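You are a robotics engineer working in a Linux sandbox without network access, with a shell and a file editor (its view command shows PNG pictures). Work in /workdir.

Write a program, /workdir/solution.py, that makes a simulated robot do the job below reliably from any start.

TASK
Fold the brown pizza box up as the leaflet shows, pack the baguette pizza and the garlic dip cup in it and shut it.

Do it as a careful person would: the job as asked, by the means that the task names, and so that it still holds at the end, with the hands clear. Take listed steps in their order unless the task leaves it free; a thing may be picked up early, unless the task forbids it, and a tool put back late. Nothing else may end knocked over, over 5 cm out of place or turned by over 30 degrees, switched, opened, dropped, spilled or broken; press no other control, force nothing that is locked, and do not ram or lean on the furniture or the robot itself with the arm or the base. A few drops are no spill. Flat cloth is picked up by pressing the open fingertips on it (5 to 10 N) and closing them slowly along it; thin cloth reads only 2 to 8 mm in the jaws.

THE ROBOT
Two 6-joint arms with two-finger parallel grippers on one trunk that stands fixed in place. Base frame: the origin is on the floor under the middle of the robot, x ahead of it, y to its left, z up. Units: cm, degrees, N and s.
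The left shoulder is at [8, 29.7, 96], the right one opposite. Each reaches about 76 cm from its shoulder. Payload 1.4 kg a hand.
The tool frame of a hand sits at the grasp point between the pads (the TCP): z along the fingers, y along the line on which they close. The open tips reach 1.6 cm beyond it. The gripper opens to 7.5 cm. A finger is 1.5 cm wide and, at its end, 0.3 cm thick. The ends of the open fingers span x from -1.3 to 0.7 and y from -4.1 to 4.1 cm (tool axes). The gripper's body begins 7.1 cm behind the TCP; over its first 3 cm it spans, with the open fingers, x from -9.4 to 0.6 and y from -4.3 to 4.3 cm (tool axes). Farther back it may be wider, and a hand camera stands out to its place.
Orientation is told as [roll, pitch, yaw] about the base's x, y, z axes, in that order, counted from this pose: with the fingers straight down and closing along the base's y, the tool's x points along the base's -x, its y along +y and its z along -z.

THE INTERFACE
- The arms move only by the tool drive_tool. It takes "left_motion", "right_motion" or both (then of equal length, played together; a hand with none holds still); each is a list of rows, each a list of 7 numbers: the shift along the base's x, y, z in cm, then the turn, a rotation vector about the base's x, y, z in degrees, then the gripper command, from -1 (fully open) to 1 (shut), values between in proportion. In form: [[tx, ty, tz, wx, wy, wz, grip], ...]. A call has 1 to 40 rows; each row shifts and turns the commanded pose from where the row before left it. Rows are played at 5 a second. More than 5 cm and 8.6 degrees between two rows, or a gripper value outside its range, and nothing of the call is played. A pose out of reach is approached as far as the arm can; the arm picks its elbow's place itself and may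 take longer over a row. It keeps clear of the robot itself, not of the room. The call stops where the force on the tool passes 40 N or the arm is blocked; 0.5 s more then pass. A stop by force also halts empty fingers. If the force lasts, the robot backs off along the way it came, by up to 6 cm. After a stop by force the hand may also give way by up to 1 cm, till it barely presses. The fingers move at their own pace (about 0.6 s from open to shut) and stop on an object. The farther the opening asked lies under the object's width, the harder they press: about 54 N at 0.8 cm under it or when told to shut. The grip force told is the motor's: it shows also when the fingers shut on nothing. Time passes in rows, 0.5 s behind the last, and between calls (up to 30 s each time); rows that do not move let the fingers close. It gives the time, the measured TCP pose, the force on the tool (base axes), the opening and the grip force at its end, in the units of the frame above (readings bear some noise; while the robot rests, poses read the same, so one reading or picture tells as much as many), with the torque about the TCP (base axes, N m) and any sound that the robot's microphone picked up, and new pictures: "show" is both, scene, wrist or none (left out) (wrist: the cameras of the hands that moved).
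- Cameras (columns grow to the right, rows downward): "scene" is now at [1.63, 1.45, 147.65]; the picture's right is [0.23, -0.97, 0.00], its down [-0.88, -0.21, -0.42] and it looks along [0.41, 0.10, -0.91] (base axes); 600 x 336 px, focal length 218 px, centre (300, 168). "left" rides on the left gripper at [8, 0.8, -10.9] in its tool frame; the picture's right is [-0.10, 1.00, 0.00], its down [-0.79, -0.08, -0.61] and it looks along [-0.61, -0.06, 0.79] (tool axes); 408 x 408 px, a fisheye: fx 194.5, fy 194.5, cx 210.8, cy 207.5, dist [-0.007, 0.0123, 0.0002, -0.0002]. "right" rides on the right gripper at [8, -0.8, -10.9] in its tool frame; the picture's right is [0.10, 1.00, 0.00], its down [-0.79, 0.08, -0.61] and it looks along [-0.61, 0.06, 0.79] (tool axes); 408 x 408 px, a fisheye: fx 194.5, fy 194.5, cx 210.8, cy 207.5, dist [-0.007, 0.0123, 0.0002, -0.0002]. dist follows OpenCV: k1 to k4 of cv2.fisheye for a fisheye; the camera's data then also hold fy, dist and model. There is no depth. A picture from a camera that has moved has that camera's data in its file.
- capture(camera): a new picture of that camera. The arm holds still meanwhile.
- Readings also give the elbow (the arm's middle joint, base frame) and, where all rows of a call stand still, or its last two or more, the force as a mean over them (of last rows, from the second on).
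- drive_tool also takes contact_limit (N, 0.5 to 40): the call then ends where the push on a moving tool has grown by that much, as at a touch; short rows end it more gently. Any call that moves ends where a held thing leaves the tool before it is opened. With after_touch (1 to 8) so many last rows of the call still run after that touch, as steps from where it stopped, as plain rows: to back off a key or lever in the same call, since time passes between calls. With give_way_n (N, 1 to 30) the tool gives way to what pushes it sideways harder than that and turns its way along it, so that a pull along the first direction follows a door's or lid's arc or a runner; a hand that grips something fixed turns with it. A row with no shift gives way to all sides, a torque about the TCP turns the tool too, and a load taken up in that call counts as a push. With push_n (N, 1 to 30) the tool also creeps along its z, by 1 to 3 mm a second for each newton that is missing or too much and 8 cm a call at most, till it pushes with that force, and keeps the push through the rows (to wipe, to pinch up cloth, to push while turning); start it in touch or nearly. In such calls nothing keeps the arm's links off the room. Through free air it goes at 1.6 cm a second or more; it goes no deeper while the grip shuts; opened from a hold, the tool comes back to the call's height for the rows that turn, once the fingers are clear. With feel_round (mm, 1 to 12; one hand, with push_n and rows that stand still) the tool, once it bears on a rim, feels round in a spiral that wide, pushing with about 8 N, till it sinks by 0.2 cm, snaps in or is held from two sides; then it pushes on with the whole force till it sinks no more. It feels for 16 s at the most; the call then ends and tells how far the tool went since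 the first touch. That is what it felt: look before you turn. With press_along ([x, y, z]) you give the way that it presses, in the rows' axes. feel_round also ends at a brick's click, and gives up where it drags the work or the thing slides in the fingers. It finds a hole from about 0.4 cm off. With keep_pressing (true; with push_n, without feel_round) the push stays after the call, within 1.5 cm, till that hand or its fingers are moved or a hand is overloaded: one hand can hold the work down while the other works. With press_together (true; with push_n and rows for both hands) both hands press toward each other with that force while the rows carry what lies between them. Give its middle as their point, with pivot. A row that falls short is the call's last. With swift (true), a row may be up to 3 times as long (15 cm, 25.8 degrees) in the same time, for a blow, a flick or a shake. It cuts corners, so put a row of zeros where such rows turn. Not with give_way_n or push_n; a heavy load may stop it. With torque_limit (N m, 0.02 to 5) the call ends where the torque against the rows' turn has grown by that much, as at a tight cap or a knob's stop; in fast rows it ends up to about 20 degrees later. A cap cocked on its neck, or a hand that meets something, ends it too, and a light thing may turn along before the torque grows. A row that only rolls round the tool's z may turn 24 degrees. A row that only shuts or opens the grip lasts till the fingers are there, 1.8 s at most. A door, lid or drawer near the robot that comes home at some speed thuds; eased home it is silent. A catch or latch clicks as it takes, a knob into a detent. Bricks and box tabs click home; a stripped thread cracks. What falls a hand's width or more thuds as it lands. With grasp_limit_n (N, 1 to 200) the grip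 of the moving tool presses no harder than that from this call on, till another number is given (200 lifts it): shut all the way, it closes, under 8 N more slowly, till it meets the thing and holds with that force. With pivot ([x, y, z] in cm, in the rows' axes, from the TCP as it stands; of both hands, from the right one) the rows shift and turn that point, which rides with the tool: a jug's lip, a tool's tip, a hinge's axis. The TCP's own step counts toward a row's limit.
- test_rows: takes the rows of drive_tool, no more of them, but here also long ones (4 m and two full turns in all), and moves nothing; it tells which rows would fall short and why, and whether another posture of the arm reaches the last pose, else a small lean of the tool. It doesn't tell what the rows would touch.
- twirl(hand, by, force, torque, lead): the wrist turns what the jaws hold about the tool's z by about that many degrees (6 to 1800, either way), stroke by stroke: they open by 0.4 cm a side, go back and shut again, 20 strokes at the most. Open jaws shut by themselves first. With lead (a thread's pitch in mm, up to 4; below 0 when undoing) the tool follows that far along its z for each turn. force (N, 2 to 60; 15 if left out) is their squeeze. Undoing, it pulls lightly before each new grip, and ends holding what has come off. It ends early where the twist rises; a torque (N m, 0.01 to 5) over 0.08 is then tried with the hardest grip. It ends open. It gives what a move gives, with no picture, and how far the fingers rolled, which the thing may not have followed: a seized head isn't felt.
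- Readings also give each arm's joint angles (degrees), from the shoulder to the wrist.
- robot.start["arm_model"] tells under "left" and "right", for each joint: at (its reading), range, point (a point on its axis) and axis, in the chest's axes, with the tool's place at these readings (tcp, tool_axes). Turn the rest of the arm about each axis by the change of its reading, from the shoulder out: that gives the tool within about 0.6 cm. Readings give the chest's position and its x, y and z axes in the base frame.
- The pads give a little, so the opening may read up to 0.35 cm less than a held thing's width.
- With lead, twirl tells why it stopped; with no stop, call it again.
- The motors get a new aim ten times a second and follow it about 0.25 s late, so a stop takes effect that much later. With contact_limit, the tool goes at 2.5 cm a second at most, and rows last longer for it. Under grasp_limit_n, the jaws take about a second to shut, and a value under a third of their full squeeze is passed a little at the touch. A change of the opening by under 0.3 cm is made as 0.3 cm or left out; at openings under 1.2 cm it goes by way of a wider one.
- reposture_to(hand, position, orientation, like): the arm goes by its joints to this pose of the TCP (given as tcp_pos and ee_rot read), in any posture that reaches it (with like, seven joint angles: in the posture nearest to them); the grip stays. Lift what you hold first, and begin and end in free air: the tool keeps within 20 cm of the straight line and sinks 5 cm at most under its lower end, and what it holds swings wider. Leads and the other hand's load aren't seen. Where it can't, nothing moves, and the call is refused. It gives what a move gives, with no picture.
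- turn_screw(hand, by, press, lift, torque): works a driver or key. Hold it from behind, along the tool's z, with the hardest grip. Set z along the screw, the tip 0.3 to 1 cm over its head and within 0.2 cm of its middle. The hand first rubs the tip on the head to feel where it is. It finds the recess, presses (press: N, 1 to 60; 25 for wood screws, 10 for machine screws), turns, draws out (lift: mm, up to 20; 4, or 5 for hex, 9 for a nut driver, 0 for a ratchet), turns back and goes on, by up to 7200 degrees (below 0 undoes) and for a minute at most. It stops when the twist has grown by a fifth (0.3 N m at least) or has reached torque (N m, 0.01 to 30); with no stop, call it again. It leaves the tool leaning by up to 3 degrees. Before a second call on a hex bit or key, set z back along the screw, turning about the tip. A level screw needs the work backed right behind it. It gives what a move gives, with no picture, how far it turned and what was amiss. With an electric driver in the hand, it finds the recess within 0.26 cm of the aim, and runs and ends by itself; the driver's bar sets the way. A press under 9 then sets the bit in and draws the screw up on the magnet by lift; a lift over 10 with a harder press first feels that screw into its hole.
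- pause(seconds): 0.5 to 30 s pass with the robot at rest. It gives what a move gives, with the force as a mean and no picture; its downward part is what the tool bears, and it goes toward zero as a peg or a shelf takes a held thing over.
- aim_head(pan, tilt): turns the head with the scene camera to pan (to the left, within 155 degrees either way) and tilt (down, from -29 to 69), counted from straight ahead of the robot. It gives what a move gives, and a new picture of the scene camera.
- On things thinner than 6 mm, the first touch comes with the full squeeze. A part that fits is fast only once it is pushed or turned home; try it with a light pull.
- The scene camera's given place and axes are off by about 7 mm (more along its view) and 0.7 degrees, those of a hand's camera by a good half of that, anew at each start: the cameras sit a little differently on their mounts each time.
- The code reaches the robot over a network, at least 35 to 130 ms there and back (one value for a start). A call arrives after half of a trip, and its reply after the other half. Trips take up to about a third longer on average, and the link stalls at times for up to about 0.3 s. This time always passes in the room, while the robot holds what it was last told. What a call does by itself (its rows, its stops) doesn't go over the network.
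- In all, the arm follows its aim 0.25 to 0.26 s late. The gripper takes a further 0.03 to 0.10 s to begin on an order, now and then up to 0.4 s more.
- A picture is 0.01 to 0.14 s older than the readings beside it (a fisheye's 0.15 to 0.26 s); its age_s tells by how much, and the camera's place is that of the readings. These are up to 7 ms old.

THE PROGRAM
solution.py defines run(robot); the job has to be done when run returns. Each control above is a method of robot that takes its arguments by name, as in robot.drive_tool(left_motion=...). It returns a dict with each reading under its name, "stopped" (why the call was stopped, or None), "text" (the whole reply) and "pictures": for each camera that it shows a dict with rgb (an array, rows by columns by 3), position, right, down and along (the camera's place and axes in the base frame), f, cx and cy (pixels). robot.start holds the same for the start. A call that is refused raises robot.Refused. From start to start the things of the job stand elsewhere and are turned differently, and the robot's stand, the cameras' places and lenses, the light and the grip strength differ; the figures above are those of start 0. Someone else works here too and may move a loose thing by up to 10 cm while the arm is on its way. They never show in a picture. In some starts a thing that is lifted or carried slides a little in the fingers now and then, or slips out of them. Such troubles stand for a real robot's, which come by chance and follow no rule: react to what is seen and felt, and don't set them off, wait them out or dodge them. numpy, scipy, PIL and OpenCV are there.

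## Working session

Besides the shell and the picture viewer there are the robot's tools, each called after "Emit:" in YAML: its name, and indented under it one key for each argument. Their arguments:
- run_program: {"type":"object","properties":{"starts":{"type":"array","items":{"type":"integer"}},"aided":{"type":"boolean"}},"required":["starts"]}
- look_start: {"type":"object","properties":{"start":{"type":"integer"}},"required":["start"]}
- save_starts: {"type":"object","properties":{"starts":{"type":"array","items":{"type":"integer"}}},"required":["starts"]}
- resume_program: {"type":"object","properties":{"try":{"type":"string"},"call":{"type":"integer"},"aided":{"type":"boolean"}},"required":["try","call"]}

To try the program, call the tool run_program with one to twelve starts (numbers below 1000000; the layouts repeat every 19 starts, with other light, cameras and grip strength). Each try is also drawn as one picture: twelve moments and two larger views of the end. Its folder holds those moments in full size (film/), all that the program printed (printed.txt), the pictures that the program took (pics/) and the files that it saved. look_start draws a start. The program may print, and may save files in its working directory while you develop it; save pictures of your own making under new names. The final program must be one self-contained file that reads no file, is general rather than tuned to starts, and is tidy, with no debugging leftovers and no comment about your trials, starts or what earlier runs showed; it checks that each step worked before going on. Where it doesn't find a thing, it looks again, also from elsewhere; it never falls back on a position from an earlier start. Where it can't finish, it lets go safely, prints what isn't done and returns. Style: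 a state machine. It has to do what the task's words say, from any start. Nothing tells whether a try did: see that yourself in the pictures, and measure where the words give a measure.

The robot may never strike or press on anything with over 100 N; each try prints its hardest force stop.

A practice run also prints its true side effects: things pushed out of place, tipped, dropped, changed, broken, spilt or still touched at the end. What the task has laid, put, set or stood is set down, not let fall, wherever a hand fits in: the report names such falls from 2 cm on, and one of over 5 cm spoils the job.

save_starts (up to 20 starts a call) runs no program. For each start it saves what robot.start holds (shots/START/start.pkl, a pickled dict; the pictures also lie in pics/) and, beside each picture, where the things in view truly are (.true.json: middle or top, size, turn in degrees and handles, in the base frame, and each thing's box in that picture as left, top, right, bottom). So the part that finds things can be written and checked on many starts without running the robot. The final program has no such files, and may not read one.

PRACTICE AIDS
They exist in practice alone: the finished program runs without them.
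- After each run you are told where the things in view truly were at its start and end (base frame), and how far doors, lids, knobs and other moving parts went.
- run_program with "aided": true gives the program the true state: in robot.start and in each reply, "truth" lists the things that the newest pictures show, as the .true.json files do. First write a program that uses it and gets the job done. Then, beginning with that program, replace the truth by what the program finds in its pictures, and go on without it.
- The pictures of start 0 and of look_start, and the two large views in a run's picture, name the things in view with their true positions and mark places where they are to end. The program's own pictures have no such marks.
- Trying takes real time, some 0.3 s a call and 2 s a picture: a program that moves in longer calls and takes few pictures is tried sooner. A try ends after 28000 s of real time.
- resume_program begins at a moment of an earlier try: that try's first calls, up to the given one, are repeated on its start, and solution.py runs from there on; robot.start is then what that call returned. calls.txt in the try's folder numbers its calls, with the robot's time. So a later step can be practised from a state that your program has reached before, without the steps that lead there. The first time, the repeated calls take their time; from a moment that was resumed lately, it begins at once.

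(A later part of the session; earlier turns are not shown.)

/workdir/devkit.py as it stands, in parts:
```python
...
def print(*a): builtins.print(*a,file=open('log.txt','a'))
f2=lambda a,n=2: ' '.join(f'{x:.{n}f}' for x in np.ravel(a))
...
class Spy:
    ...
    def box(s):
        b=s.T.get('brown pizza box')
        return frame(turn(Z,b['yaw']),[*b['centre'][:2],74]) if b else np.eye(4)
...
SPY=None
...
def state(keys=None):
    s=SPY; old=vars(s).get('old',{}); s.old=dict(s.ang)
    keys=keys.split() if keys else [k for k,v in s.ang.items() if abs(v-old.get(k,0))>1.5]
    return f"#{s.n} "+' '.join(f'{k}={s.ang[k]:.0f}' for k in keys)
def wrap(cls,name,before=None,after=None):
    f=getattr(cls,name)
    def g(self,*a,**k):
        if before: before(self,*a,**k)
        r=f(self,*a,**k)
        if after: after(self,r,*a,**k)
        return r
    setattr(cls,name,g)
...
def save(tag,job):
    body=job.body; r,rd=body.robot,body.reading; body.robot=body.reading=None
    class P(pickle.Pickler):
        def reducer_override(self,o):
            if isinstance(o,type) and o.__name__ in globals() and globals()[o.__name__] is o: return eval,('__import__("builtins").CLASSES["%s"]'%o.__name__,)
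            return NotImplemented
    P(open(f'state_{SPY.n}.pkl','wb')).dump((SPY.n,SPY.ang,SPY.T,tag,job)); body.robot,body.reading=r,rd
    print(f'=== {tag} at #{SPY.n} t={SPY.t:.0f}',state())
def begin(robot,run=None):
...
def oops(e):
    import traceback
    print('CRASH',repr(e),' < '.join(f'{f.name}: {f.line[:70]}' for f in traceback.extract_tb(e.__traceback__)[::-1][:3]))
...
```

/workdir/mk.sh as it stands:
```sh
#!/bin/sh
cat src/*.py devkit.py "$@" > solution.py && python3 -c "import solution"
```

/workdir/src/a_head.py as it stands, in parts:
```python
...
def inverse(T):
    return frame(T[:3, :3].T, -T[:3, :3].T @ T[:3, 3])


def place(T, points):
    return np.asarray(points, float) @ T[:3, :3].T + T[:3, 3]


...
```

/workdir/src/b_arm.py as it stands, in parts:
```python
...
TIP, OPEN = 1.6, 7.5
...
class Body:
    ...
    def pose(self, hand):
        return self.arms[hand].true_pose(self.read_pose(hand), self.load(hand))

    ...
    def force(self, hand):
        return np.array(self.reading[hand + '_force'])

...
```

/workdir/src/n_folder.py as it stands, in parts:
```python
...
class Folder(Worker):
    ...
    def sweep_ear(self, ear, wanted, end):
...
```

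```bash
cd /workdir && cat src/g_fold.py | sed -n 1,110p; cat devkit.py | head -150
```

```text
# ---------------------------------------------------------------- creasing a flap that lies on the table

Flap = namedtuple('Flap', 'middle outward length spread panels')
FLAPS = {'inner': Flap((0, -14.2), (0, -1), 4.33, 1.9, ('top', 'inner')),
         'flap': Flap((0, 32.), (0, 1), 3.35, 3, ('flap',))}
for _s, _tag in ((1, '+'), (-1, '-')):
    FLAPS['side' + _tag] = Flap((9.05 * _s, 0), (_s, 0), 4.3, 3.5, ('side' + _tag,))
    FLAPS['wing' + _tag] = Flap((8.58 * _s, 23.5), (_s, 0), 3.35, 3, ('wing' + _tag,))


class Stroke:
    """One bend of a flap by one hand.

    The inner fingertip pins the card to the table behind the crease. The outer finger takes the
    flap's edge, and the hand leans inwards about the inner tip while the jaws close. A flat flap
    is lifted by friction alone, so it takes a few strokes, each from the bend that the last one left.
    """

    def __init__(self, box, flap, bend, goal, along, roll, flip, effort=1., most_lean=28.):
        self.length, self.bend, self.roll, self.flip, self.most_lean = flap.length, bend, roll, flip, most_lean
        self.effort, self.choices = effort, (along, roll, flip, effort)
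        self.out = box[:3, :3] @ [*flap.outward, 0]
        self.crease = place(box, [*flap.middle, CARD]) + along * cross(Z, self.out)
        self.flat = bend < 11
        stiff = bend < 4.5 and len(flap.panels) == 1
        self.inset = 1. if stiff else min(6.9 - self.length * cos(bend), self.length * (.8 if bend < 44 else 1.3))
        self.inset = min(self.inset, 2.3) if self.flat else self.inset
        self.lean, self.skew = (-atan(CARD, self.length + self.inset) if self.flat else 0.), 0.
        self.end = min(goal, 30. if stiff else 60. if bend < 18 else 110. if bend < 44 else
                       132. if self.inset < self.length + .5 else 180.)
        self.squeeze = 15. if stiff else 12.
        self.tip = self.crease - self.inset * self.out
        self.last = self.lean, self.start_width()

    def goal(self, lean, width, lift=0., down=0., inward=0., share=0., opening=None):
        """The hand with its inner tip `lift` over its place; the press acts at `share` of the way to the outer tip."""
        R = grip_axes(self.out, -lean - self.skew, self.roll, self.flip)
        across, at = self.flip * R[:, 1], self.tip + lift * Z
        return Goal(frame(R, at + across * width / 2 - TIP * R[:, 2]), width if opening is None else opening,
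                    -self.effort * (down * Z + inward * self.out), at + share * width * across)

    def anchor(self, pose, width):
        """Counts on from where the inner tip has come down; two tips down also tell the hand's true lean."""
        self.tip = place(pose, [0, -self.flip * width / 2, TIP])
        self.inset = (self.crease - self.tip) @ self.out
        if self.flat:
            self.skew = np.clip(atan(self.flip * pose[2, 1], 1) + atan(CARD, width), -3, 3)

    def feel(self, pose, width):
        """With the edge between the jaws, their width tells how far the inner tip is from the crease."""
        self.tip = place(pose, [0, -self.flip * width / 2, TIP])
        self.inset = width + .1 - self.length * cos(self.bend)

    def gain(self):
        """By how much more the flap should stay bent after the stroke."""
        return max(.6 * (self.end - 11) - self.bend, 0)

    def width_at(self, bend, lean):
        if bend - lean < 90:
            return self.length * cos(bend - lean) + self.inset * cos(lean) + CARD / 2 * sin(bend - lean)
        return (self.inset * sin(bend) + CARD) / sin(bend - lean)

    def lean_at(self, bend):
        """The lean at which the flap's edge stays on the same spot of the outer pad."""
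        leans = np.linspace(-5, 60, 131)
        overlap = self.length * sin(bend - leans) - self.inset * sin(leans)
        first = self.length * sin(self.bend - self.lean) - self.inset * sin(self.lean)
        return np.interp(-first, -overlap, leans)

    def start_width(self):
        return min(OPEN, self.width_at(self.bend, self.lean) + .9)

    def hover(self):
        return self.goal(self.lean, self.start_width(), lift=self.length * sin(self.bend) + 1.5)

    def landing(self):
        width = self.start_width()
        return [self.goal(self.lean, width, lift=1), self.goal(self.lean, width),
                self.goal(self.lean, width, down=18, share=.5 if self.flat else 0)]

    def taking(self):
        width = self.width_at(self.bend, self.lean)
        return [self.goal(self.lean, self.start_width(), down=23, inward=4, share=.25 * self.flat),
                self.goal(self.lean, width, down=23, inward=4, share=.25 * self.flat, opening=width - 1.2 * (self.bend < 35))]

    def bending(self):
        goals = []
        for bend in np.r_[[self.bend] * 3 * int(self.bend < 18), np.linspace(self.bend, self.end, 9)[1:]]:
            lean = self.lean_at(bend) if self.bend < 44 else self.most_lean * min(1, (bend - self.bend) / 40)
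            if lean > self.most_lean + 2 and self.bend < 18:
                break
            lean = min(lean, self.most_lean)
            width, over = self.width_at(bend, lean), np.clip((bend - 115) / 35, 0, 1)
            goals.append(self.goal(lean, width, down=26 - 3 * over, inward=(5.5 if self.flat else 4.5) * (1 - .5 * over),
                                   share=-.15 + .85 * over, opening=max(width - (1.3 if self.bend < 18 else .6), 0)))
            self.last, reached = (lean, width), bend
        self.end = reached
        return goals

    def outline(self):
        return [self.landing()[-1], *self.bending()[::-3], self.hover()]

    def leaving(self):
        """The tip keeps the card pinned until the flap has sprung back."""
        lean, width = self.last
        wide = min(OPEN, width + 4.5)
        opening = [self.goal(lean * (1 - .6 * t), width + (wide - width) * t, down=20) for t in (.25, .5, .75, 1, 1)]
        return opening + [self.goal(.4 * lean, wide), self.goal(.2 * lean, wide, lift=self.length + 1.5)]

# ---- dev only
import pickle, os, builtins, time
def print(*a): builtins.print(*a,file=open('log.txt','a'))
f2=lambda a,n=2: ' '.join(f'{x:.{n}f}' for x in np.ravel(a))
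SHORT={'left side':'side-','right side':'side+','left front ear':'fear-','right front ear':'fear+','left back ear':'bear-','right back ear':'bear+','front wall':'front','wall top':'top','inner wall':'inner','back wall':'back','lid':'lid','left lid wing':'wing-','right lid wing':'wing+','lid flap':'flap'}
class Spy:
    """wraps the robot: counts calls, keeps truth, prints oddities"""
    def __init__(s,robot,n=0):
        s.r=robot; s.n=n; s.Refused=robot.Refused; s.start=robot.start; s.ang={}; s.T={}; s.t=0; s.take(robot.start)
    def take(s,r):
        t=r.get('truth') or []; s.t=r.get('t',s.t)
        if isinstance(t,dict): t=t['things']
        for a in t:
            n=a['name'].replace('brown pizza box ',''); s.T[n]=a
            if n in SHORT: s.ang[SHORT[n]]=a['now']
    def box(s):
        b=s.T.get('brown pizza box')
        return frame(turn(Z,b['yaw']),[*b['centre'][:2],74]) if b else np.eye(4)
    def __getattr__(s,k):
        f=getattr(s.r,k)
        def g(**a):
            B=s.box(); r=f(**a); s.n+=1; s.take(r); d=step_between(B,s.box())
            if np.hypot(*d[:2])>.4 or abs(d[5])>2: print(f'  #{s.n} box moved',f2(d[[0,1,5]],1))
            for l in r.get('text','').split('\n'):
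                if k!='capture' and l and not l.startswith(('t:','left_','right_','chest','head','left joints','right joints','stops so','picture')): print(f'  #{s.n} !',l[:110])
            return r
        return g
SPY=None
_observe=Sight.observe
def observe(self,shot,*a,**k):
    before=self.state.copy(),self.doubt.copy(),dict(self.postures); t=time.time()
    ok=_observe(self,shot,*a,**k); s=SPY
    if s is None: return ok
    v=shot.view
    if KEEP: pickle.dump(dict(pic=v.lens,camera=v.camera,rest=shot[1:],before=before,after=self.state.copy(),mounts=self.mounts,ang=dict(s.ang),T=dict(s.T),food=dict(self.scene.food)),open(f'shot_{s.n:04d}.pkl','wb'))
    d=step_between(s.box(),self.scene.box)
    off=' '.join(f'{n}={self.scene.angles[n]:.0f}/{s.ang[n]:.0f}~{self.spread(n):.0f}' for n in s.ang if abs(self.scene.angles[n]-s.ang[n])>3)
    if VERBOSE or not ok or off!=getattr(self,'off',''): print(f'  #{s.n} see {v.camera[0]} {"ok" if ok else "NO"} {self.last[0]} {self.last[1]:.2f}',f2(d[[0,1,2,5]],1) if s.T else '',off)
    self.off=off
    return ok
Sight.observe=observe; KEEP=True; VERBOSE=True
def state(keys=None):
    s=SPY; old=vars(s).get('old',{}); s.old=dict(s.ang)
    keys=keys.split() if keys else [k for k,v in s.ang.items() if abs(v-old.get(k,0))>1.5]
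    return f"#{s.n} "+' '.join(f'{k}={s.ang[k]:.0f}' for k in keys)
def wrap(cls,name,before=None,after=None):
    f=getattr(cls,name)
    def g(self,*a,**k):
        if before: before(self,*a,**k)
        r=f(self,*a,**k)
        if after: after(self,r,*a,**k)
        return r
    setattr(cls,name,g)
def xyy(T): return f2([T[0,3],T[1,3],atan(T[1,0],T[0,0])],1)
wrap(Worker,'slide',lambda s,st: print('SLIDE',xyy(s.scene.box),'->',xyy(st)),lambda s,r,st: print('  slid',xyy(s.scene.box)))
wrap(Worker,'plan_slide',None,lambda s,r,st: print('  slide from',xyy(s.scene.box),r and (r.hand,f2(r.move.grip[:2,3],0),f2(r.move.grip[:3,1],1),f2(r.move.grip[:3,2],1))))
def foodtruth(n):
    t=SPY.T.get({'cup':'garlic dip cup','baguette':'baguette pizza'}[n]); return f2([*t['centre'],t['yaw'],t['tilt']],1) if t else ''
wrap(Worker,'pick',lambda s,h,n,c: print('CARRY',h,n,xyy(c.start),'->',xyy(c.end),'true',foodtruth(n)))
wrap(Worker,'see_food',None,lambda s,r,h,n,**k: print(f'  #{SPY.n} food',n,k or '',r is not None and xyy(r),'true',foodtruth(n)))
wrap(Worker,'check_held',lambda s,h,n: print(f'  #{SPY.n} held',h,s.body.width(h),s.body.squeeze(h),f2(s.body.pose(h)[:3,2],1),'true',foodtruth(n)))
wrap(Stroke,'anchor',None,lambda s,r,p,w: print(f'STROKE #{SPY.n} t{SPY.t:.0f} from {s.bend:.0f} end {s.end:.0f}',f2(s.choices,1),f'inset {s.inset:.2f} z {s.tip[2]-s.crease[2]:.2f} skew {s.skew:.1f}'))
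wrap(Stroke,'feel',None,lambda s,r,p,w: print(f'  felt {s.inset:.2f}'))
wrap(Stroke,'gain',lambda s: vars(s).get('told') or (print('  ->',state()),setattr(s,'told',1)))
def save(tag,job):
    body=job.body; r,rd=body.robot,body.reading; body.robot=body.reading=None
    class P(pickle.Pickler):
        def reducer_override(self,o):
            if isinstance(o,type) and o.__name__ in globals() and globals()[o.__name__] is o: return eval,('__import__("builtins").CLASSES["%s"]'%o.__name__,)
            return NotImplemented
    P(open(f'state_{SPY.n}.pkl','wb')).dump((SPY.n,SPY.ang,SPY.T,tag,job)); body.robot,body.reading=r,rd
    print(f'=== {tag} at #{SPY.n} t={SPY.t:.0f}',state())
def begin(robot,run=None):
    global SPY,JOB
    SPY=Spy(robot); builtins.CLASSES=globals()
    if robot.start['t']==0: JOB=Job(SPY); return JOB,'survey'
    def miss(r):
        j=pickle.load(open(f'/workdir/runs/{r[0]}/state_{r[1]}.pkl','rb'))[4]
        return sum(np.linalg.norm(j.body.aim[h][:3,3]-robot.start[h+'_tcp_pos']) for h in HANDS)+abs(float([l.split()[1] for l in open(f'/workdir/runs/{r[0]}/calls.txt') if l.split()[0]==str(r[1])][0])-robot.start['t'])/5
    if isinstance(run,list): run=min(run,key=miss)
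    SPY.n,SPY.ang,SPY.T,tag,JOB=pickle.load(open(f'/workdir/runs/{run[0]}/state_{run[1]}.pkl','rb')); SPY.take(SPY.start)
    vars(JOB).setdefault("misses",Counter()); JOB.body.robot,JOB.body.reading=SPY,SPY.start; vars(JOB.scene).setdefault('packed',set(getattr(JOB,'packed',())))
    return JOB,tag
class Until(Exception): pass
def go(robot,until,run=None):
    job,st=begin(robot,run)
    def after(s,r):
        save(r,s)
        if r==until!='done': raise Until
    for n in STEPS+('recover',): wrap(Job,n,None,after)
    try: job.work(st); print('END',f't={SPY.t:.0f}',state(' '.join(SPY.ang)))
    except Until: pass
    except Exception as e: oops(e); return None
    return job
def away(): SPY.aim_head(pan=150,tilt=-25)
def oops(e):
    import traceback
    print('CRASH',repr(e),' < '.join(f'{f.name}: {f.line[:70]}' for f in traceback.extract_tb(e.__traceback__)[::-1][:3]))
wrap(Folder,'sweep_ear',None,lambda s,r,e,*a: print('EAR',e,state()))
import re
ROLLING=[0]
wrap(Folder,'roll_over',lambda s: ROLLING.__setitem__(0,1))
wrap(Folder,'press_tabs',None,lambda s,r: ROLLING.__setitem__(0,0))
def _tell(b,r,h,*a,**k):
    if ROLLING[0] and JOB.holding and JOB.step=='roll_front':
        T=inverse(SPY.box())@b.pose(h)
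        print('   R',h[0],re.sub('[a-z+-]+=','',state('front top inner')),'|',re.sub(r'#\S+|[a-z+-]+=','',state('side+ side- fear+ fear-')),'tip',f2(place(T,[0,0,TIP]),1),'lean',f2(atan(T[1,2],-T[2,2]),0),'w',b.width(h),b.squeeze(h),'F',f2(b.force(h),0),'c',b.clicks)
wrap(Body,'_play',None,_tell)
wrap(Folder,'plan_ridge',None,lambda s,r,av,l,*a: l<0 and print('  RIDGE',a,r and r.move.spot[0]))
_hold=Worker.hold
def hold(self,o):
    try: return _hold(self,o)
    except Setback as e: print('  hold:',e); raise
Worker.hold=hold
def _shut_tell(b,r,h,*a,**k):
    if SHUTTING[0] and (JOB.holding or SHUTTING[0]>1):
        SHUTTING[0]=2; B=SPY.box(); T=inverse(B)@b.pose('left'); H=inverse(B)@b.pose('right'); w=b.width('left')
        tips=sorted([place(T,[0,s*w/2,TIP]) for s in (-1,1)],key=lambda p:p[1])
        print('   S',h[0],re.sub('[a-z+-]+=','',state('back lid flap')),'box',xyy(B),'front',f2(tips[0],1),'rear',f2(tips[1][1:],1),'sq',b.squeeze('left'),'F',f2(b.force('left'),0),'| hold',f2(place(H,[0,0,TIP]),1),'F',f2(b.force('right'),0))
SHUTTING=[0]
wrap(Folder,'shut_lid',lambda s: SHUTTING.__setitem__(0,1),lambda s,r: SHUTTING.__setitem__(0,0))
wrap(Body,'_play',None,_shut_tell)
_reconsider=Sight.reconsider
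def reconsider(self,shot,g):
    global SPY
    s,SPY=SPY,None; before=self.state.copy(),self.doubt.copy(),dict(self.postures)
    ok=_reconsider(self,shot,g); SPY=s; v=shot.view
    pickle.dump(dict(pic=v.lens,camera=v.camera,rest=shot[1:],before=before,after=self.state.copy(),mounts=self.mounts,ang=dict(s.ang),T=dict(s.T),food=dict(self.scene.food)),open(f'shot_{s.n:04d}.pkl','wb'))
    print(f'  #{s.n} find',ok,f2(step_between(s.box(),self.scene.box)[[0,1,2,5]],1),' '.join(f'{n}={self.scene.angles[n]:.0f}/{s.ang[n]:.0f}' for n in s.ang if abs(self.scene.angles[n]-s.ang[n])>4 and n not in self.locked))
    return ok
Sight.reconsider=reconsider
```

```bash
cd /workdir && grep -n "" runs/085_start72/log.txt | awk -F: '$1>0' | sed -n '/=== roll_front/,/=== crease_lid/p' | cut -c1-230 | head -90
```

```text
104:=== roll_front at #374 t=958 #374 
105:STROKE #379 t967 from 0 end 60 -1.9 0.0 -1.0 1.0 inset 2.22 z -0.04 skew -0.4
106:  felt 2.53
107:  -> #382 top=5 inner=3
108:  #384 see l ok 256 0.98 0.5 0.0 0.1 -0.5 fear-=97/55~2 top=0/5~0
109:  #389 see l ok 102 0.91 0.5 -0.1 0.1 -0.5 fear-=97/55~2 top=0/5~0 inner=7/3~1
110:STROKE #391 t990 from 6 end 60 -1.9 0.0 -1.0 1.0 inset 2.07 z -0.08 skew -0.3
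111:  felt 2.36
112:  -> #394 inner=10
113:  #396 see l ok 260 0.98 0.5 -0.0 0.1 -0.4 fear-=97/55~2 top=0/6~0
114:  #399 see l ok 131 0.99 0.4 -0.1 0.1 -0.3 fear-=97/55~2 top=0/6~0 inner=13/10~2
115:STROKE #401 t1008 from 12 end 60 -1.9 0.0 -1.0 1.0 inset 2.50 z -0.06 skew 0.0
116:  felt 2.43
117:  -> #404 inner=13
118:  #406 see l ok 260 0.98 0.5 -0.1 0.1 -0.4 fear-=97/55~2 top=0/7~0 inner=17/13~2
119:SLIDE 37.4 20.6 2.6 -> 40.0 15.0 18.0
120:  #409 see r NO 4 2.00 0.5 -0.1 0.1 -0.4 fear-=97/55~2 top=0/7~0 inner=17/13~2
121:  #409 food cup  52.0 -12.4 0.0 true 51.6 -12.5 75.4 -157.0 0.0
122:CARRY right cup 52.0 -12.4 0.0 -> 37.0 -12.8 0.0 true 51.6 -12.5 75.4 -157.0 0.0
123:  #412 see r NO 0 0.00 0.5 -0.1 0.1 -0.4 fear-=97/55~2 top=0/7~0 inner=17/13~2
124:  #412 food cup  52.3 -12.3 0.0 true 51.6 -12.5 75.4 -157.0 0.0
125:  #415 held right 5.1 7.6 0.0 -0.0 -1.0 true 51.8 -12.5 75.5 -158.0 0.0
126:  #416 held right 5.1 7.8 -0.0 -0.0 -1.0 true 36.8 -13.2 76.9 -158.0 0.0
127:  #417 see r NO 12 1.20 0.5 -0.1 0.1 -0.4 fear-=97/55~2 top=0/7~0 inner=17/13~2
128:  #417 food cup {'held': True} 37.1 -12.7 0.0 true 36.8 -13.2 76.9 -158.0 0.0
129:  #420 see r ok 30 1.30 0.5 -0.1 0.1 -0.4 fear-=97/55~2 top=0/7~0 inner=18/13~2
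130:  #420 food cup  37.2 -13.0 0.0 true 36.9 -13.2 75.4 -158.0 0.0
131:  slide from 37.4 20.6 2.6 ('left', '0 4', '0.9 -0.5 0.0', '0.0 0.0 -1.0')
132:  #425 box moved 2.1 -4.7 7.0
133:  #429 see l ok 121 0.92 0.3 -0.1 0.1 0.3 fear-=96/55~2 top=0/7~0 inner=18/13~2
134:  slide from 39.3 16.0 10.3 ('left', '0 4', '0.9 -0.5 0.0', '0.0 0.0 -1.0')
135:  #434 box moved 1.6 -1.3 3.0
136:  #435 box moved -0.8 0.4 0.0
137:  slide from 40.1 15.1 13.5 ('left', '0 4', '0.9 -0.5 0.0', '0.0 0.0 -1.0')
138:  #443 box moved 1.2 -0.4 1.0
139:  #444 box moved -1.0 0.5 0.0
140:  slide from 40.2 15.2 14.4 ('left', '0 4', '0.9 -0.5 0.0', '0.0 0.0 -1.0')
141:  #452 box moved 1.0 -0.7 1.0
142:  #453 box moved -1.0 0.5 0.0
143:  slid 40.2 15.1 15.3
144:SLIDE 40.2 15.1 15.3 -> 40.0 19.0 18.0
145:  slide from 40.2 15.1 15.3 ('left', '0 4', '0.9 -0.5 0.0', '0.0 0.0 -1.0')
146:  #458 see l ok 142 0.93 0.2 -0.0 0.1 0.3 fear-=95/55~2 top=0/7~0 inner=19/13~2
147:  #461 box moved -0.4 2.9 2.0
148:  #463 see s ok 186 1.00 0.3 -0.0 0.1 0.3 fear-=95/55~3 top=0/7~0 inner=19/13~2
149:  slid 39.9 17.9 17.2
150:SLIDE 39.9 17.9 17.2 -> 40.0 21.0 18.0
151:  slide from 39.9 17.9 17.2 ('left', '0 4', '0.9 -0.5 0.0', '0.0 0.0 -1.0')
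152:  #469 box moved 0.2 2.4 1.0
153:  slid 40.1 20.4 18.0
154:roll_front: the arms cannot reach for the next move
155:  #478 see s ok 240 1.00 0.2 -0.0 0.1 -0.1 fear-=95/55~3 front=52/0~4 top=55/7~4 inner=42/13~4
156:  #478 see s ok 242 1.00 0.2 -0.0 0.1 -0.1 fear-=95/55~3 front=52/0~4 top=53/7~4 inner=64/13~4
157:  #478 see s ok 241 0.93 0.2 -0.0 0.1 -0.1 fear-=95/55~3 front=90/0~4 top=74/7~4 inner=106/13~4
158:  #478 see s ok 292 0.96 0.3 -0.1 0.1 -0.2 fear-=95/55~3 front=12/0~3 top=16/7~4 inner=7/13~4
159:=== roll_front at #478 t=1219 #478 
160:  #480 see r ok 217 1.00 0.3 -0.1 0.1 0.1 fear-=95/55~3 top=0/7~0 inner=17/13~1
161:   R l #484 0 7 13 |  89 88 82 55 tip -2.2 3.3 1.6 lean -20 w 0.0 0.0 F -0 -0 0 c 0
162:   R l #485 0 7 13 |  89 88 82 55 tip -2.3 3.4 0.5 lean -20 w 0.0 0.1 F -1 4 28 c 0
163:   R r #486 0 7 13 |  89 88 82 55 tip -4.5 -20.3 7.4 lean 45 w 0.0 12.0 F 1 1 1 c 0
164:   R r #488 0 7 13 |  89 88 82 55 tip -4.4 -20.5 1.5 lean 45 w 0.0 11.7 F -2 0 1 c 0
165:   R r #489 0 8 13 |  89 88 82 55 tip -4.6 -17.9 0.6 lean 46 w 0.0 11.4 F 0 -3 1 c 0
166:   R r #490 86 18 25 |  86 71 89 89 tip -5.0 -9.6 5.9 lean 46 w 4.64 0.2 F 0 -2 3 c 0
167:   R r #491 91 26 34 |  86 74 90 99 tip -5.0 -8.5 5.3 lean 39 w 4.66 1.1 F -0 -2 6 c 0
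168:   R r #492 91 36 43 |  86 77 93 102 tip -5.1 -8.0 4.7 lean 31 w 4.38 1.4 F -0 -2 7 c 0
169:   R r #493 92 42 49 |  85 81 125 103 tip -5.2 -7.9 4.3 lean 24 w 4.36 0.1 F -0 -3 10 c 0
170:   R r #494 92 42 52 |  85 81 121 103 tip -5.2 -7.7 4.3 lean 20 w 4.08 0.0 F -0 -4 8 c 0
171:   R r #495 92 41 58 |  85 82 118 102 tip -5.2 -7.7 4.1 lean 18 w 4.08 0.1 F -2 -4 14 c 0
172:   R r #496 92 42 58 |  86 83 118 102 tip -5.2 -7.6 4.0 lean 18 w 4.08 0.7 F -1 -4 16 c 0
173:   R r #497 92 44 59 |  88 83 118 101 tip -5.3 -7.5 3.9 lean 17 w 3.82 1.1 F -0 -4 19 c 0
174:  #498 box moved 0.4 -0.5 1.0
175:  #498 ! stopped in row 5 (right hand): the force on the tool passed its limit at 112 N (the readings are from after th
176:   R r #498 84 50 84 |  89 87 89 89 tip -6.0 -7.6 1.5 lean 17 w 4.14 1.1 F -1 0 1 c 0
177:   R l #499 84 50 84 |  89 87 89 89 tip -2.5 4.0 0.4 lean -20 w 0.0 0.1 F 0 4 28 c 0
178:   R r #500 90 51 108 |  89 88 90 90 tip -6.3 -8.0 0.6 lean 0 w 2.36 15.2 F 3 -0 8 c 0
179:   R r #501 88 50 108 |  89 88 90 89 tip -6.4 -8.2 0.6 lean -2 w 3.04 0.1 F 0 -3 14 c 0
180:   R r #502 91 58 121 |  89 88 90 90 tip -6.2 -9.3 0.7 lean -3 w 0.92 11.8 F -1 -2 3 c 0
181:   R r #503 91 60 120 |  89 88 90 90 tip -6.2 -9.0 0.6 lean -2 w 0.92 12.3 F -2 0 10 c 0
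182:   R l #504 91 60 120 |  90 88 90 90 tip -2.5 4.4 6.1 lean -19 w 0.0 0.0 F 1 0 -1 c 0
183:  RIDGE (0, 25) 7
184:   R l #505 91 60 119 |  90 88 90 90 tip 7.6 -7.9 8.4 lean -7 w 0.0 0.1 F 0 0 1 c 0
185:  #506 see l ok 118 0.99 0.3 0.1 0.1 -0.2 top=78/60~2 inner=102/119~2
186:   R l #507 91 60 119 |  90 88 90 90 tip 7.6 -8.7 5.9 lean -7 w 0.0 0.1 F 3 -0 0 c 0
187:   R l #508 91 61 118 |  90 88 90 90 tip 7.3 -8.5 4.7 lean -6 w 0.0 0.0 F -1 1 25 c 0
188:   R l #510 90 64 115 |  90 88 90 90 tip 7.7 -8.3 7.5 lean -6 w 0.0 0.0 F 1 -0 -2 c 0
189:  RIDGE (0, 31) 7
190:   R l #511 90 64 115 |  90 88 90 90 tip 7.4 -7.5 7.5 lean -19 w 0.0 0.1 F 1 -1 0 c 0
191:   R l #512 90 64 115 |  90 88 90 90 tip 7.3 -7.7 8.3 lean -20 w 0.0 0.0 F 1 0 -0 c 0
192:  #513 see l ok 65 0.96 0.3 -0.0 0.1 -0.2 top=78/64~2 inner=102/115~2
193:   R l #514 90 64 115 |  90 88 90 90 tip 7.4 -9.0 6.5 lean -21 w 0.0 0.0 F -3 0 2 c 0
```

```bash
cd /workdir && sed -n '/=== fold_ears/,/=== roll_front/p' runs/085_start72/log.txt | cut -c1-200 | head -90; cat off.py
```

```text
=== fold_ears at #211 t=505 #211 
  #214 see l ok 131 0.93 0.2 -0.2 0.2 -0.3 bear-=-7/-11~2 bear+=-11/-19~2
  #218 see r ok 66 1.12 0.3 -0.1 0.2 -0.3 bear-=-8/-11~2 bear+=-11/-19~2
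  #225 see r ok 120 0.95 0.2 -0.0 0.2 -0.2 bear-=-8/-11~2 bear+=-13/-19~2
EAR fear+ #225 side+=77 fear+=83
SLIDE 36.2 19.2 1.8 -> 37.0 21.0 6.0
  slide from 36.2 19.2 1.8 ('left', '0 4', '0.9 -0.5 0.0', '0.0 0.0 -1.0')
  #229 see l ok 148 0.94 0.3 -0.1 0.2 -0.4 bear+=-16/-19~1
  #232 box moved 1.0 1.8 1.0
  #235 see l ok 150 1.02 0.3 -0.1 0.2 -0.1 
  slid 37.3 20.9 2.9
fold_ears: an ear does not stay in
=== fold_ears at #307 t=772 #307 fear-=19
EAR fear+ #307 
EAR fear- #322 side-=94 fear-=94
  #336 see l ok 118 0.99 0.4 0.1 0.1 -0.4 side-=94/88~1 fear-=96/55~3 bear+=60/90~28
  #339 see l ok 134 1.00 0.4 0.1 0.1 -0.4 side-=94/88~1 fear-=96/55~3
EAR bear+ #339 side-=88 fear-=55 bear+=90
  #343 see r ok 161 0.91 0.3 -0.0 0.1 -0.2 side-=91/88~1 fear-=96/55~3
  #347 see l ok 167 0.99 0.3 -0.0 0.1 -0.2 fear-=96/55~3
EAR bear- #353 bear-=95 side-=83
STROKE #359 t925 from 79 end 92 0.0 0.0 1.0 0.6 inset 5.76 z 0.03 skew 0.0
  -> #362 side+=89
  #364 see l ok 105 0.97 0.5 0.1 0.1 -0.3 fear-=97/55~2
STROKE #369 t948 from 83 end 92 0.0 0.0 -1.0 0.6 inset 5.49 z 0.13 skew 0.0
  -> #372 side-=88
=== roll_front at #374 t=958 #374 
import glob,sys,time,json,pickle
exec(''.join(open(f).read() for f in sorted(glob.glob('src/*.py'))))
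f2=lambda a,n=2: ' '.join(f'{x:.{n}f}' for x in np.ravel(a))
class R:
    start=pickle.load(open('shots/0/start.pkl','rb'))
def load(f,when='after'):
    d=pickle.load(open(f,'rb')); b=Body(R); sc=Scene(); S=Sight(b,sc); S.mounts=d['mounts']
    S.state,S.doubt,S.postures=d['before']; sc.food=d['food']
    if when=='after': S.state=d['after']
    S._publish(); return S,Shot(View(d['camera'],d['pic']),*d['rest']),d
def grid(ims,cols,name='view/a.png'):
    H=max(i.shape[0] for i in ims);W=max(i.shape[1] for i in ims)
    ims=[np.pad(np.uint8(i),((0,H-i.shape[0]+2),(0,W-i.shape[1]+2),(0,0))) for i in ims]
    while len(ims)%cols: ims.append(ims[0]*0)
    cv2.imwrite(name,np.vstack([np.hstack(ims[i:i+cols]) for i in range(0,len(ims),cols)])[...,::-1])
def overlay(S,sh,d,state=None,scale=2.2,half=110,at=None):
    state=S.state if state is None else state
    panel,_,outer,px,nm=S._edges(sh,state); im=d['pic']['rgb']; im=np.clip(im*(215/np.percentile(im,90)),0,255).astype(np.uint8)
    c=np.int32(sh.view.project(S.camera(sh,state),place(S._box(state),at))) if at is not None else np.array([210,125])
    c=np.clip(c,half,np.array(im.shape[1::-1])-half); o=c-half
    im=cv2.resize(im[o[1]:o[1]+2*half,o[0]:o[0]+2*half],None,fx=scale,fy=scale,interpolation=cv2.INTER_CUBIC)
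    for p,k in zip(px,outer): cv2.circle(im,tuple(np.int32((p-o+.5)*scale)),1,(0,0,255) if k else (255,0,0),-1)
    return np.ascontiguousarray(im[::-1,::-1]) if sh.view.camera!='scene' else im
def with_truth(S,d):
    x=S.state.copy()
    for n,a in d['ang'].items(): x[4+HINGES.index(n)]=a
    return x
def state(f):
    import builtins; builtins.CLASSES=globals()
    n,ang,T,tag,job=pickle.load(open(f,'rb')); job.body.reading=R.start; vars(job.scene).setdefault('packed',set(getattr(job,'packed',()))); return job
def why(job,hand,goals,obstacles):
    arm=job.body.arms[hand]; out=[]
    for g in goals:
        free=arm.command(g.pose); loaded=free if g.force is None else arm.command(g.pose,g.force,g.at); q=joints_of(hand,g.pose)
        hp,ap=arm_balls(hand,q,g.width); B=np.vstack([hp,ap]); bulky=B[B[:,3]>1]
        out.append(f'[L{min(leeway(free),leeway(loaded)):.0f} b{abs(loaded-free).max():.0f} o{gap(B,obstacles):.1f} t{(bulky[:,2]-bulky[:,3]).min()-job.scene.table:.1f}]')
    return ' '.join(out)
def failed(k):
    job=Job(R); v,x=pickle.load(open(f'/tmp/fail{k}.pkl','rb')); job.sight.state=x; job.sight._publish(); vars(job.scene).update(v); return job
```

```bash
cd /workdir && sed -n '/=== raise_sides/,$p' runs/085_start77/log.txt | cut -c1-200 | head -75
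```

```text
=== raise_sides at #61 t=143 #61 
STROKE #66 t153 from -0 end 30 0.0 0.0 1.0 1.0 inset 0.88 z 0.14 skew -0.3
  felt 0.79
  -> #69 side+=10
STROKE #76 t179 from 9 end 60 0.0 0.0 1.0 1.0 inset 2.33 z 0.06 skew -0.3
  felt 2.13
  -> #79 side+=26
STROKE #88 t209 from 24 end 110 0.0 0.0 1.0 1.0 inset 3.09 z 0.04 skew 0.0
  felt 2.61
  -> #91 side+=56
STROKE #100 t234 from 57 end 132 0.0 0.0 1.0 1.0 inset 4.58 z 0.03 skew 0.0
  -> #103 side+=69
STROKE #110 t254 from 69 end 152 0.0 0.0 1.0 1.0 inset 5.36 z 0.02 skew 0.0
  -> #113 bear+=-11 side+=85 fear+=-11
  #115 see l ok 91 0.90 -0.2 0.0 0.2 -0.2 bear+=-2/-11~3 fear+=-2/-11~3
  #118 see l ok 86 1.01 -0.2 -0.0 0.2 -0.1 bear+=-2/-11~3 fear+=-6/-11~2
STROKE #120 t283 from -0 end 30 0.0 0.0 -1.0 1.0 inset 1.03 z 0.11 skew -0.5
  felt 1.06
  -> #123 side-=9
  #126 see l ok 229 0.99 -0.5 -0.4 0.2 -0.3 bear+=-3/-11~2 fear+=-7/-11~2
  #129 see l ok 84 0.98 -0.3 -0.4 0.1 -0.5 bear+=-4/-11~2 fear+=-7/-11~2
STROKE #131 t314 from 11 end 60 -3.5 0.0 1.0 1.0 inset 2.75 z 0.20 skew 0.0
  felt 2.86
  -> #134 side-=26
  #139 see l ok 132 1.01 -0.5 -0.3 0.1 -0.4 bear+=-5/-11~2
STROKE #141 t339 from 27 end 110 0.0 15.0 1.0 1.0 inset 3.10 z 0.19 skew 0.0
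  felt 3.07
  -> #144 side-=56
  #149 see l ok 145 1.02 -0.4 -0.2 0.1 -0.5 bear+=-6/-11~2
STROKE #151 t365 from 57 end 132 0.0 15.0 1.0 1.0 inset 4.41 z 0.07 skew 0.0
  -> #154 side-=71
STROKE #161 t388 from 72 end 152 0.0 15.0 1.0 1.0 inset 5.41 z 0.10 skew 0.0
  -> #164 bear-=-18 side-=86 fear-=-18
  #166 see l ok 102 0.90 -0.4 -0.3 0.1 -0.4 bear-=0/-18~3 bear+=-6/-11~2 fear-=-0/-18~3
=== fold_ears at #166 t=406 #166 
  #169 see l ok 155 0.97 -0.4 -0.3 0.1 -0.3 bear-=-1/-18~2 bear+=-6/-11~2 fear-=-1/-18~3
  #179 see r ok 93 1.00 -0.2 -0.1 0.0 -0.2 bear-=-1/-18~2 bear+=-7/-11~2 fear-=-0/-18~3 fear+=58/83~28
  #182 see l ok 84 1.00 -0.2 -0.1 0.0 -0.6 bear-=-1/-18~2 bear+=-8/-11~2 fear-=-0/-18~3
EAR fear+ #182 side+=76 fear+=83
  #184 see l ok 189 0.88 -0.3 -0.2 0.0 -0.4 bear-=-2/-18~2 fear-=1/-18~1
  #187 see l ok 128 0.85 -0.3 -0.1 0.0 -0.3 bear-=-1/-18~2 fear-=1/-18~1
  #191 see r ok 138 0.88 -0.3 -0.1 -0.1 -0.3 bear-=-2/-18~1 fear-=1/-18~1
  #193 box moved -0.4 1.0 -4.0
  #198 see l ok 95 1.00 -0.3 -0.4 -0.1 -0.4 side-=87/40~5 fear-=58/-14~28
fold_ears: cannot see how the fear- stands
  #207 see s ok 222 0.83 -0.2 0.0 -0.1 -0.5 side-=87/40~5 fear-=58/-14~34
=== fold_ears at #207 t=511 #207 bear-=-4 side-=40 fear-=-14
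EAR fear+ #207 
fold_ears: cannot see how the fear- stands
  #218 see s ok 221 0.83 -0.2 0.0 -0.1 -0.5 side-=87/40~5 fear-=58/-14~40
=== fold_ears at #218 t=541 #218 
EAR fear+ #218 
fold_ears: cannot see how the fear- stands
  #229 see s ok 222 0.83 -0.2 0.0 -0.1 -0.5 side-=87/40~5 fear-=58/-14~45
=== fold_ears at #229 t=570 #229 
EAR fear+ #229 
fold_ears: cannot see how the fear- stands
  #240 see s ok 221 0.83 -0.2 -0.0 -0.1 -0.5 side-=87/40~6 fear-=58/-14~49
=== fold_ears at #240 t=600 #240 
EAR fear+ #240 
fold_ears: cannot see how the fear- stands
  #251 see s ok 222 0.83 -0.2 -0.0 -0.1 -0.5 side-=87/40~6 fear-=58/-14~53
=== fold_ears at #251 t=631 #251 
EAR fear+ #251 
fold_ears: cannot see how the fear- stands
  #262 see s ok 222 0.83 -0.3 -0.0 -0.1 -0.5 side-=87/40~6 fear-=58/-14~56
=== fold_ears at #262 t=661 #262 
EAR fear+ #262 
  #268 see l ok 152 0.78 -0.3 -0.0 -0.1 -0.5 side-=87/40~6 fear-=58/-14~57
fold_ears: cannot see how the fear- stands
  #273 see s ok 221 0.83 -0.3 -0.0 -0.1 -0.5 side-=87/40~6 fear-=58/-14~60
=== fold_ears at #273 t=692 #273 
EAR fear+ #273 
fold_ears: cannot see how the fear- stands
Not done: fold_ears, roll_front, crease_lid, raise_back, pack, shut
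```

```bash
cd /workdir && cat >> devkit.py <<'E'
EARING=[None]
wrap(Folder,'sweep_ear',lambda s,e,*a: EARING.__setitem__(0,e),lambda s,r,*a: EARING.__setitem__(0,None))
def _ear_tell(b,r,h,*a,**k):
    e=EARING[0]
    if e and TELL_EARS and JOB.holding and h not in JOB.holding:
        T=inverse(SPY.box())@b.pose(h)
        print('   E',h[0],state(e+' side'+e[-1]),'est',f2([JOB.scene.angles[e],JOB.scene.angles['side'+e[-1]]],0),'tip',f2(place(T,[0,0,TIP]),1),'z',f2(T[:3,2],2),'x',f2(T[:3,0],1),'F',f2(b.force(h),0))
wrap(Body,'_play',None,_ear_tell); TELL_EARS=True
E
cat x.py; cat r.py; sed -n 150,237p src/b_arm.py
cat > x.py <<'E'
def run(robot):
    job,st=begin(robot,[('085_start72',211),('085_start77',166)])
    try:
        job.step='fold_ears'
        job.sweep_ear('fear+',70,143)
        save('x',job)
        job.sweep_ear('fear-',70,143)
    except Exception as e: oops(e)
E
./mk.sh x.py
```

```text
VERBOSE=False
def run(robot):
    job,st=begin(robot,[('085_start71',510),('085_start78',602)])
    move=Body.move
    def split(self,hand,*goals,**k):
        if SHUTTING[0] and hand=='left' and JOB.holding and k.get('speed')==1:
            for g in goals[:-1:2]: move(self,hand,g,**{**k,'wait':0})
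            return move(self,hand,goals[-1],**k)
        return move(self,hand,*goals,**k)
    Body.move=split
    job.shut_lid()
    SPY.capture(camera='scene')
VERBOSE=False
def run(robot):
    go(robot,'done')


class Body:
    """Drives the two arms to true poses and keeps the newest readings."""

    def __init__(self, robot):
        self.robot, self.reading = robot, robot.start
        self.arms = {hand: Arm(hand) for hand in HANDS}
        self.aim = {hand: self.read_pose(hand) for hand in HANDS}
        self.opening = {hand: min(self.width(hand), OPEN) for hand in HANDS}
        self.clicks = 0

    def read_pose(self, hand):
        R = Rotation.from_euler('xyz', self.reading[hand + '_ee_rot'], degrees=True).as_matrix()
        return frame(R @ FINGERS_DOWN, self.reading[hand + '_tcp_pos'])

    def load(self, hand):
        return (joints_of(hand, self.read_pose(hand)) - joints_of(hand, self.aim[hand])) * JOINT_STIFFNESS

    def pose(self, hand):
        return self.arms[hand].true_pose(self.read_pose(hand), self.load(hand))

    def joints(self, hand):
        return joints_of(hand, self.pose(hand))

    def balls(self, hand):
        return np.vstack(arm_balls(hand, self.joints(hand), self.width(hand)))

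    def width(self, hand):
        return self.reading[hand + '_gripper_width']

    def squeeze(self, hand):
        return self.reading[hand + '_grasp_force']

    def force(self, hand):
        return np.array(self.reading[hand + '_force'])

    def _row(self, hand, step):
        return [*map(float, step), float(np.clip(1 - 2 * self.opening[hand] / OPEN, -1, 1))]

    def _rows_to(self, hand, aim, speed, spin):
        step = step_between(self.aim[hand], aim)
        n = int(max(np.linalg.norm(step[:3]) / speed, np.linalg.norm(step[3:]) / spin)) + 1
        self.aim[hand] = aim
        return [self._row(hand, step / n)] * n

    def _play(self, hand, rows, **options):
        """Tells whether all the rows were played."""
        for first in range(0, len(rows), 40):
            self.reading = self.robot.drive_tool(**{hand + '_motion': rows[first:first + 40]}, **options)
            self._listen()
            short = HANDS if self.reading['stopped'] else [hand] * (hand + ' hand out of reach' in self.reading['text'])
            self.aim.update({each: self.read_pose(each) for each in short})
            if short:
                return False
        return True

    def move(self, hand, *goals, speed=2., spin=7., wait=0, **options):
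        """Takes the hand through the goals, and tells whether it got to the last."""
        rows, idle, braced = [], other(hand), self.aim[other(hand)]
        for goal in goals:
            if goal.width is not None:
                self.opening[hand] = goal.width
            aim = self.aim[hand] if goal.pose is None else links_of(hand, self.arms[hand].command(goal.pose, goal.force, goal.at)).tool
            rows += self._rows_to(hand, aim, speed, spin)
        if self._play(hand, rows + [self._row(hand, np.zeros(6))] * wait, **options):
            return True
        if apart(self.aim[idle], braced)[0] > .7:  # a stop slackens the other arm too
            self._play(idle, self._rows_to(idle, braced, 1., 4.))
        return False

    def strayed(self, hand):
        """In free air: tells whether the tool rests off its aim, and then counts on from where it is."""
        shift, spin = apart(self.aim[hand], self.read_pose(hand))
        if shift < .7 and spin < 2.2:
            return False
        self.aim[hand] = self.read_pose(hand)
        return True

    def pause(self, seconds):
        self.reading = self.robot.pause(seconds=seconds)
        self._listen()

    def _listen(self):
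        self.clicks += sum(line.count('click') for line in self.reading['text'].split('\n') if line.startswith('heard'))

    def aim_head(self, pan, tilt):
        self.reading = self.robot.aim_head(pan=pan, tilt=tilt)
```

Emit:
resume_program:
  try: "085_start72"
  call: 211
  aided: true

```text
start 72: the program ran to its end; ended at 765 s after 93 calls; force stops 0; side effects: none; picture: runs/087_start72/film.png
truly, at the start (base frame, cm): brown pizza box middle [38.2, 20.7, 74.1], turned 2.0 degrees; baguette pizza middle [28.8, -8.0, 75.3], turned -141.0 degrees; brown pizza box inside top [38.2, 20.9, 74.3], turned 2.0 degrees; garlic dip cup middle [46.4, -4.7, 75.4], turned -157.0 degrees; brown pizza box left back ear middle [26.5, 31.9, 74.1], turned to 0.0 degrees (shut 90.0, open 0.0); brown pizza box left side middle [27.0, 20.3, 74.1], turned to 0.0 degrees (shut 90.0, open 0.0); brown pizza box back wall middle [37.7, 32.4, 74.1], turned to -0.0 degrees (shut 90.0, open 0.0); brown pizza box left lid wing middle [27.0, 43.5, 74.1], turned to 0.0 degrees (shut 90.0, open 0.0); brown pizza box left front ear middle [27.4, 8.3, 74.1], turned to -0.0 degrees (shut 90.0, open 0.0); brown pizza box lid middle [37.3, 43.6, 74.1], turned to 0.0 degrees (shut 90.0, open 0.0); brown pizza box front wall middle [38.6, 9.0, 74.1], turned to -0.0 degrees (shut 90.0, open 0.0); brown pizza box right back ear middle [48.9, 32.8, 74.1], turned to 0.0 degrees (shut 90.0, open 0.0); brown pizza box right side middle [49.4, 21.1, 74.1], turned to 0.0 degrees (shut 90.0, open 0.0); brown pizza box wall top middle [38.7, 6.5, 74.1], turned to 0.0 degrees (shut 90.0, open 0.0); brown pizza box inner wall middle [38.8, 4.0, 74.1], turned to 0.0 degrees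 (shut 90.0, open 0.0); brown pizza box right lid wing middle [47.5, 44.3, 74.1], turned to 0.0 degrees (shut 90.0, open 0.0)
truly, at the end (base frame, cm): brown pizza box middle [37.1, 21.4, 74.2], turned 3.0 degrees; baguette pizza middle [27.6, -9.1, 75.3], turned -89.0 degrees; brown pizza box inside top [37.1, 21.5, 74.3], turned 3.0 degrees; garlic dip cup middle [51.6, -12.5, 75.4], turned -157.0 degrees; brown pizza box right front ear middle [44.5, 12.2, 76.8], turned to 82.4 degrees (shut 90.0, open 0.0); brown pizza box front wall middle [37.7, 9.6, 74.2], turned to 0.0 degrees (shut 90.0, open 0.0); brown pizza box left front ear middle [29.3, 9.1, 76.3], turned to 14.0 degrees (shut 90.0, open 0.0); brown pizza box wall top middle [37.9, 7.2, 74.2], turned to 1.2 degrees (shut 90.0, open 0.0); brown pizza box left side middle [28.0, 20.9, 76.3], turned to 87.9 degrees (shut 90.0, open 0.0); brown pizza box inner wall middle [38.0, 4.7, 74.3], turned to 1.4 degrees (shut 90.0, open 0.0); brown pizza box right side middle [46.6, 21.9, 76.3], turned to 77.4 degrees (shut 90.0, open 0.0); brown pizza box back wall middle [36.5, 33.1, 74.2], turned to 0.0 degrees (shut 90.0, open 0.0); brown pizza box left back ear middle [26.9, 32.4, 76.3], turned to -11.0 degrees (shut 90.0, open 0.0); brown pizza box right back ear middle [46.8, 33.4, 76.1], turned to -19.3 degrees (shut 90.0, open 0.0); leaflet middle [68.1, 17.4, 87.3], turned -94.0 degrees; brown pizza box lid middle [35.9, 44.3, 74.1], turned to -0.0 degrees (shut 90.0, open 0.0)
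truly, parts that move: brown pizza box left back ear turns from 90 (shut) to 0 (open) degrees: 0 at the start, -31.7 to 0.1 on the way, -11 at the end; brown pizza box left side turns from 90 (shut) to 0 (open) degrees: 0 at the start, 0 to 149.2 on the way, 87.9 at the end; brown pizza box back wall turns from 90 (shut) to 0 (open) degrees: -0 at the start, -0 to 1.2 on the way, 0 at the end; brown pizza box left lid wing turns from 90 (shut) to 0 (open) degrees: 0 at the start, 0 to 0 on the way, 0 at the end; brown pizza box left front ear turns from 90 (shut) to 0 (open) degrees: -0 at the start, -31.1 to 31.7 on the way, 14 at the end; brown pizza box lid turns from 90 (shut) to 0 (open) degrees: 0 at the start, -0.1 to 0 on the way, -0 at the end; brown pizza box front wall turns from 90 (shut) to 0 (open) degrees: -0 at the start, -6.2 to 0.4 on the way, 0 at the end; brown pizza box right back ear turns from 90 (shut) to 0 (open) degrees: 0 at the start, -46.3 to 0.1 on the way, -19.3 at the end
```

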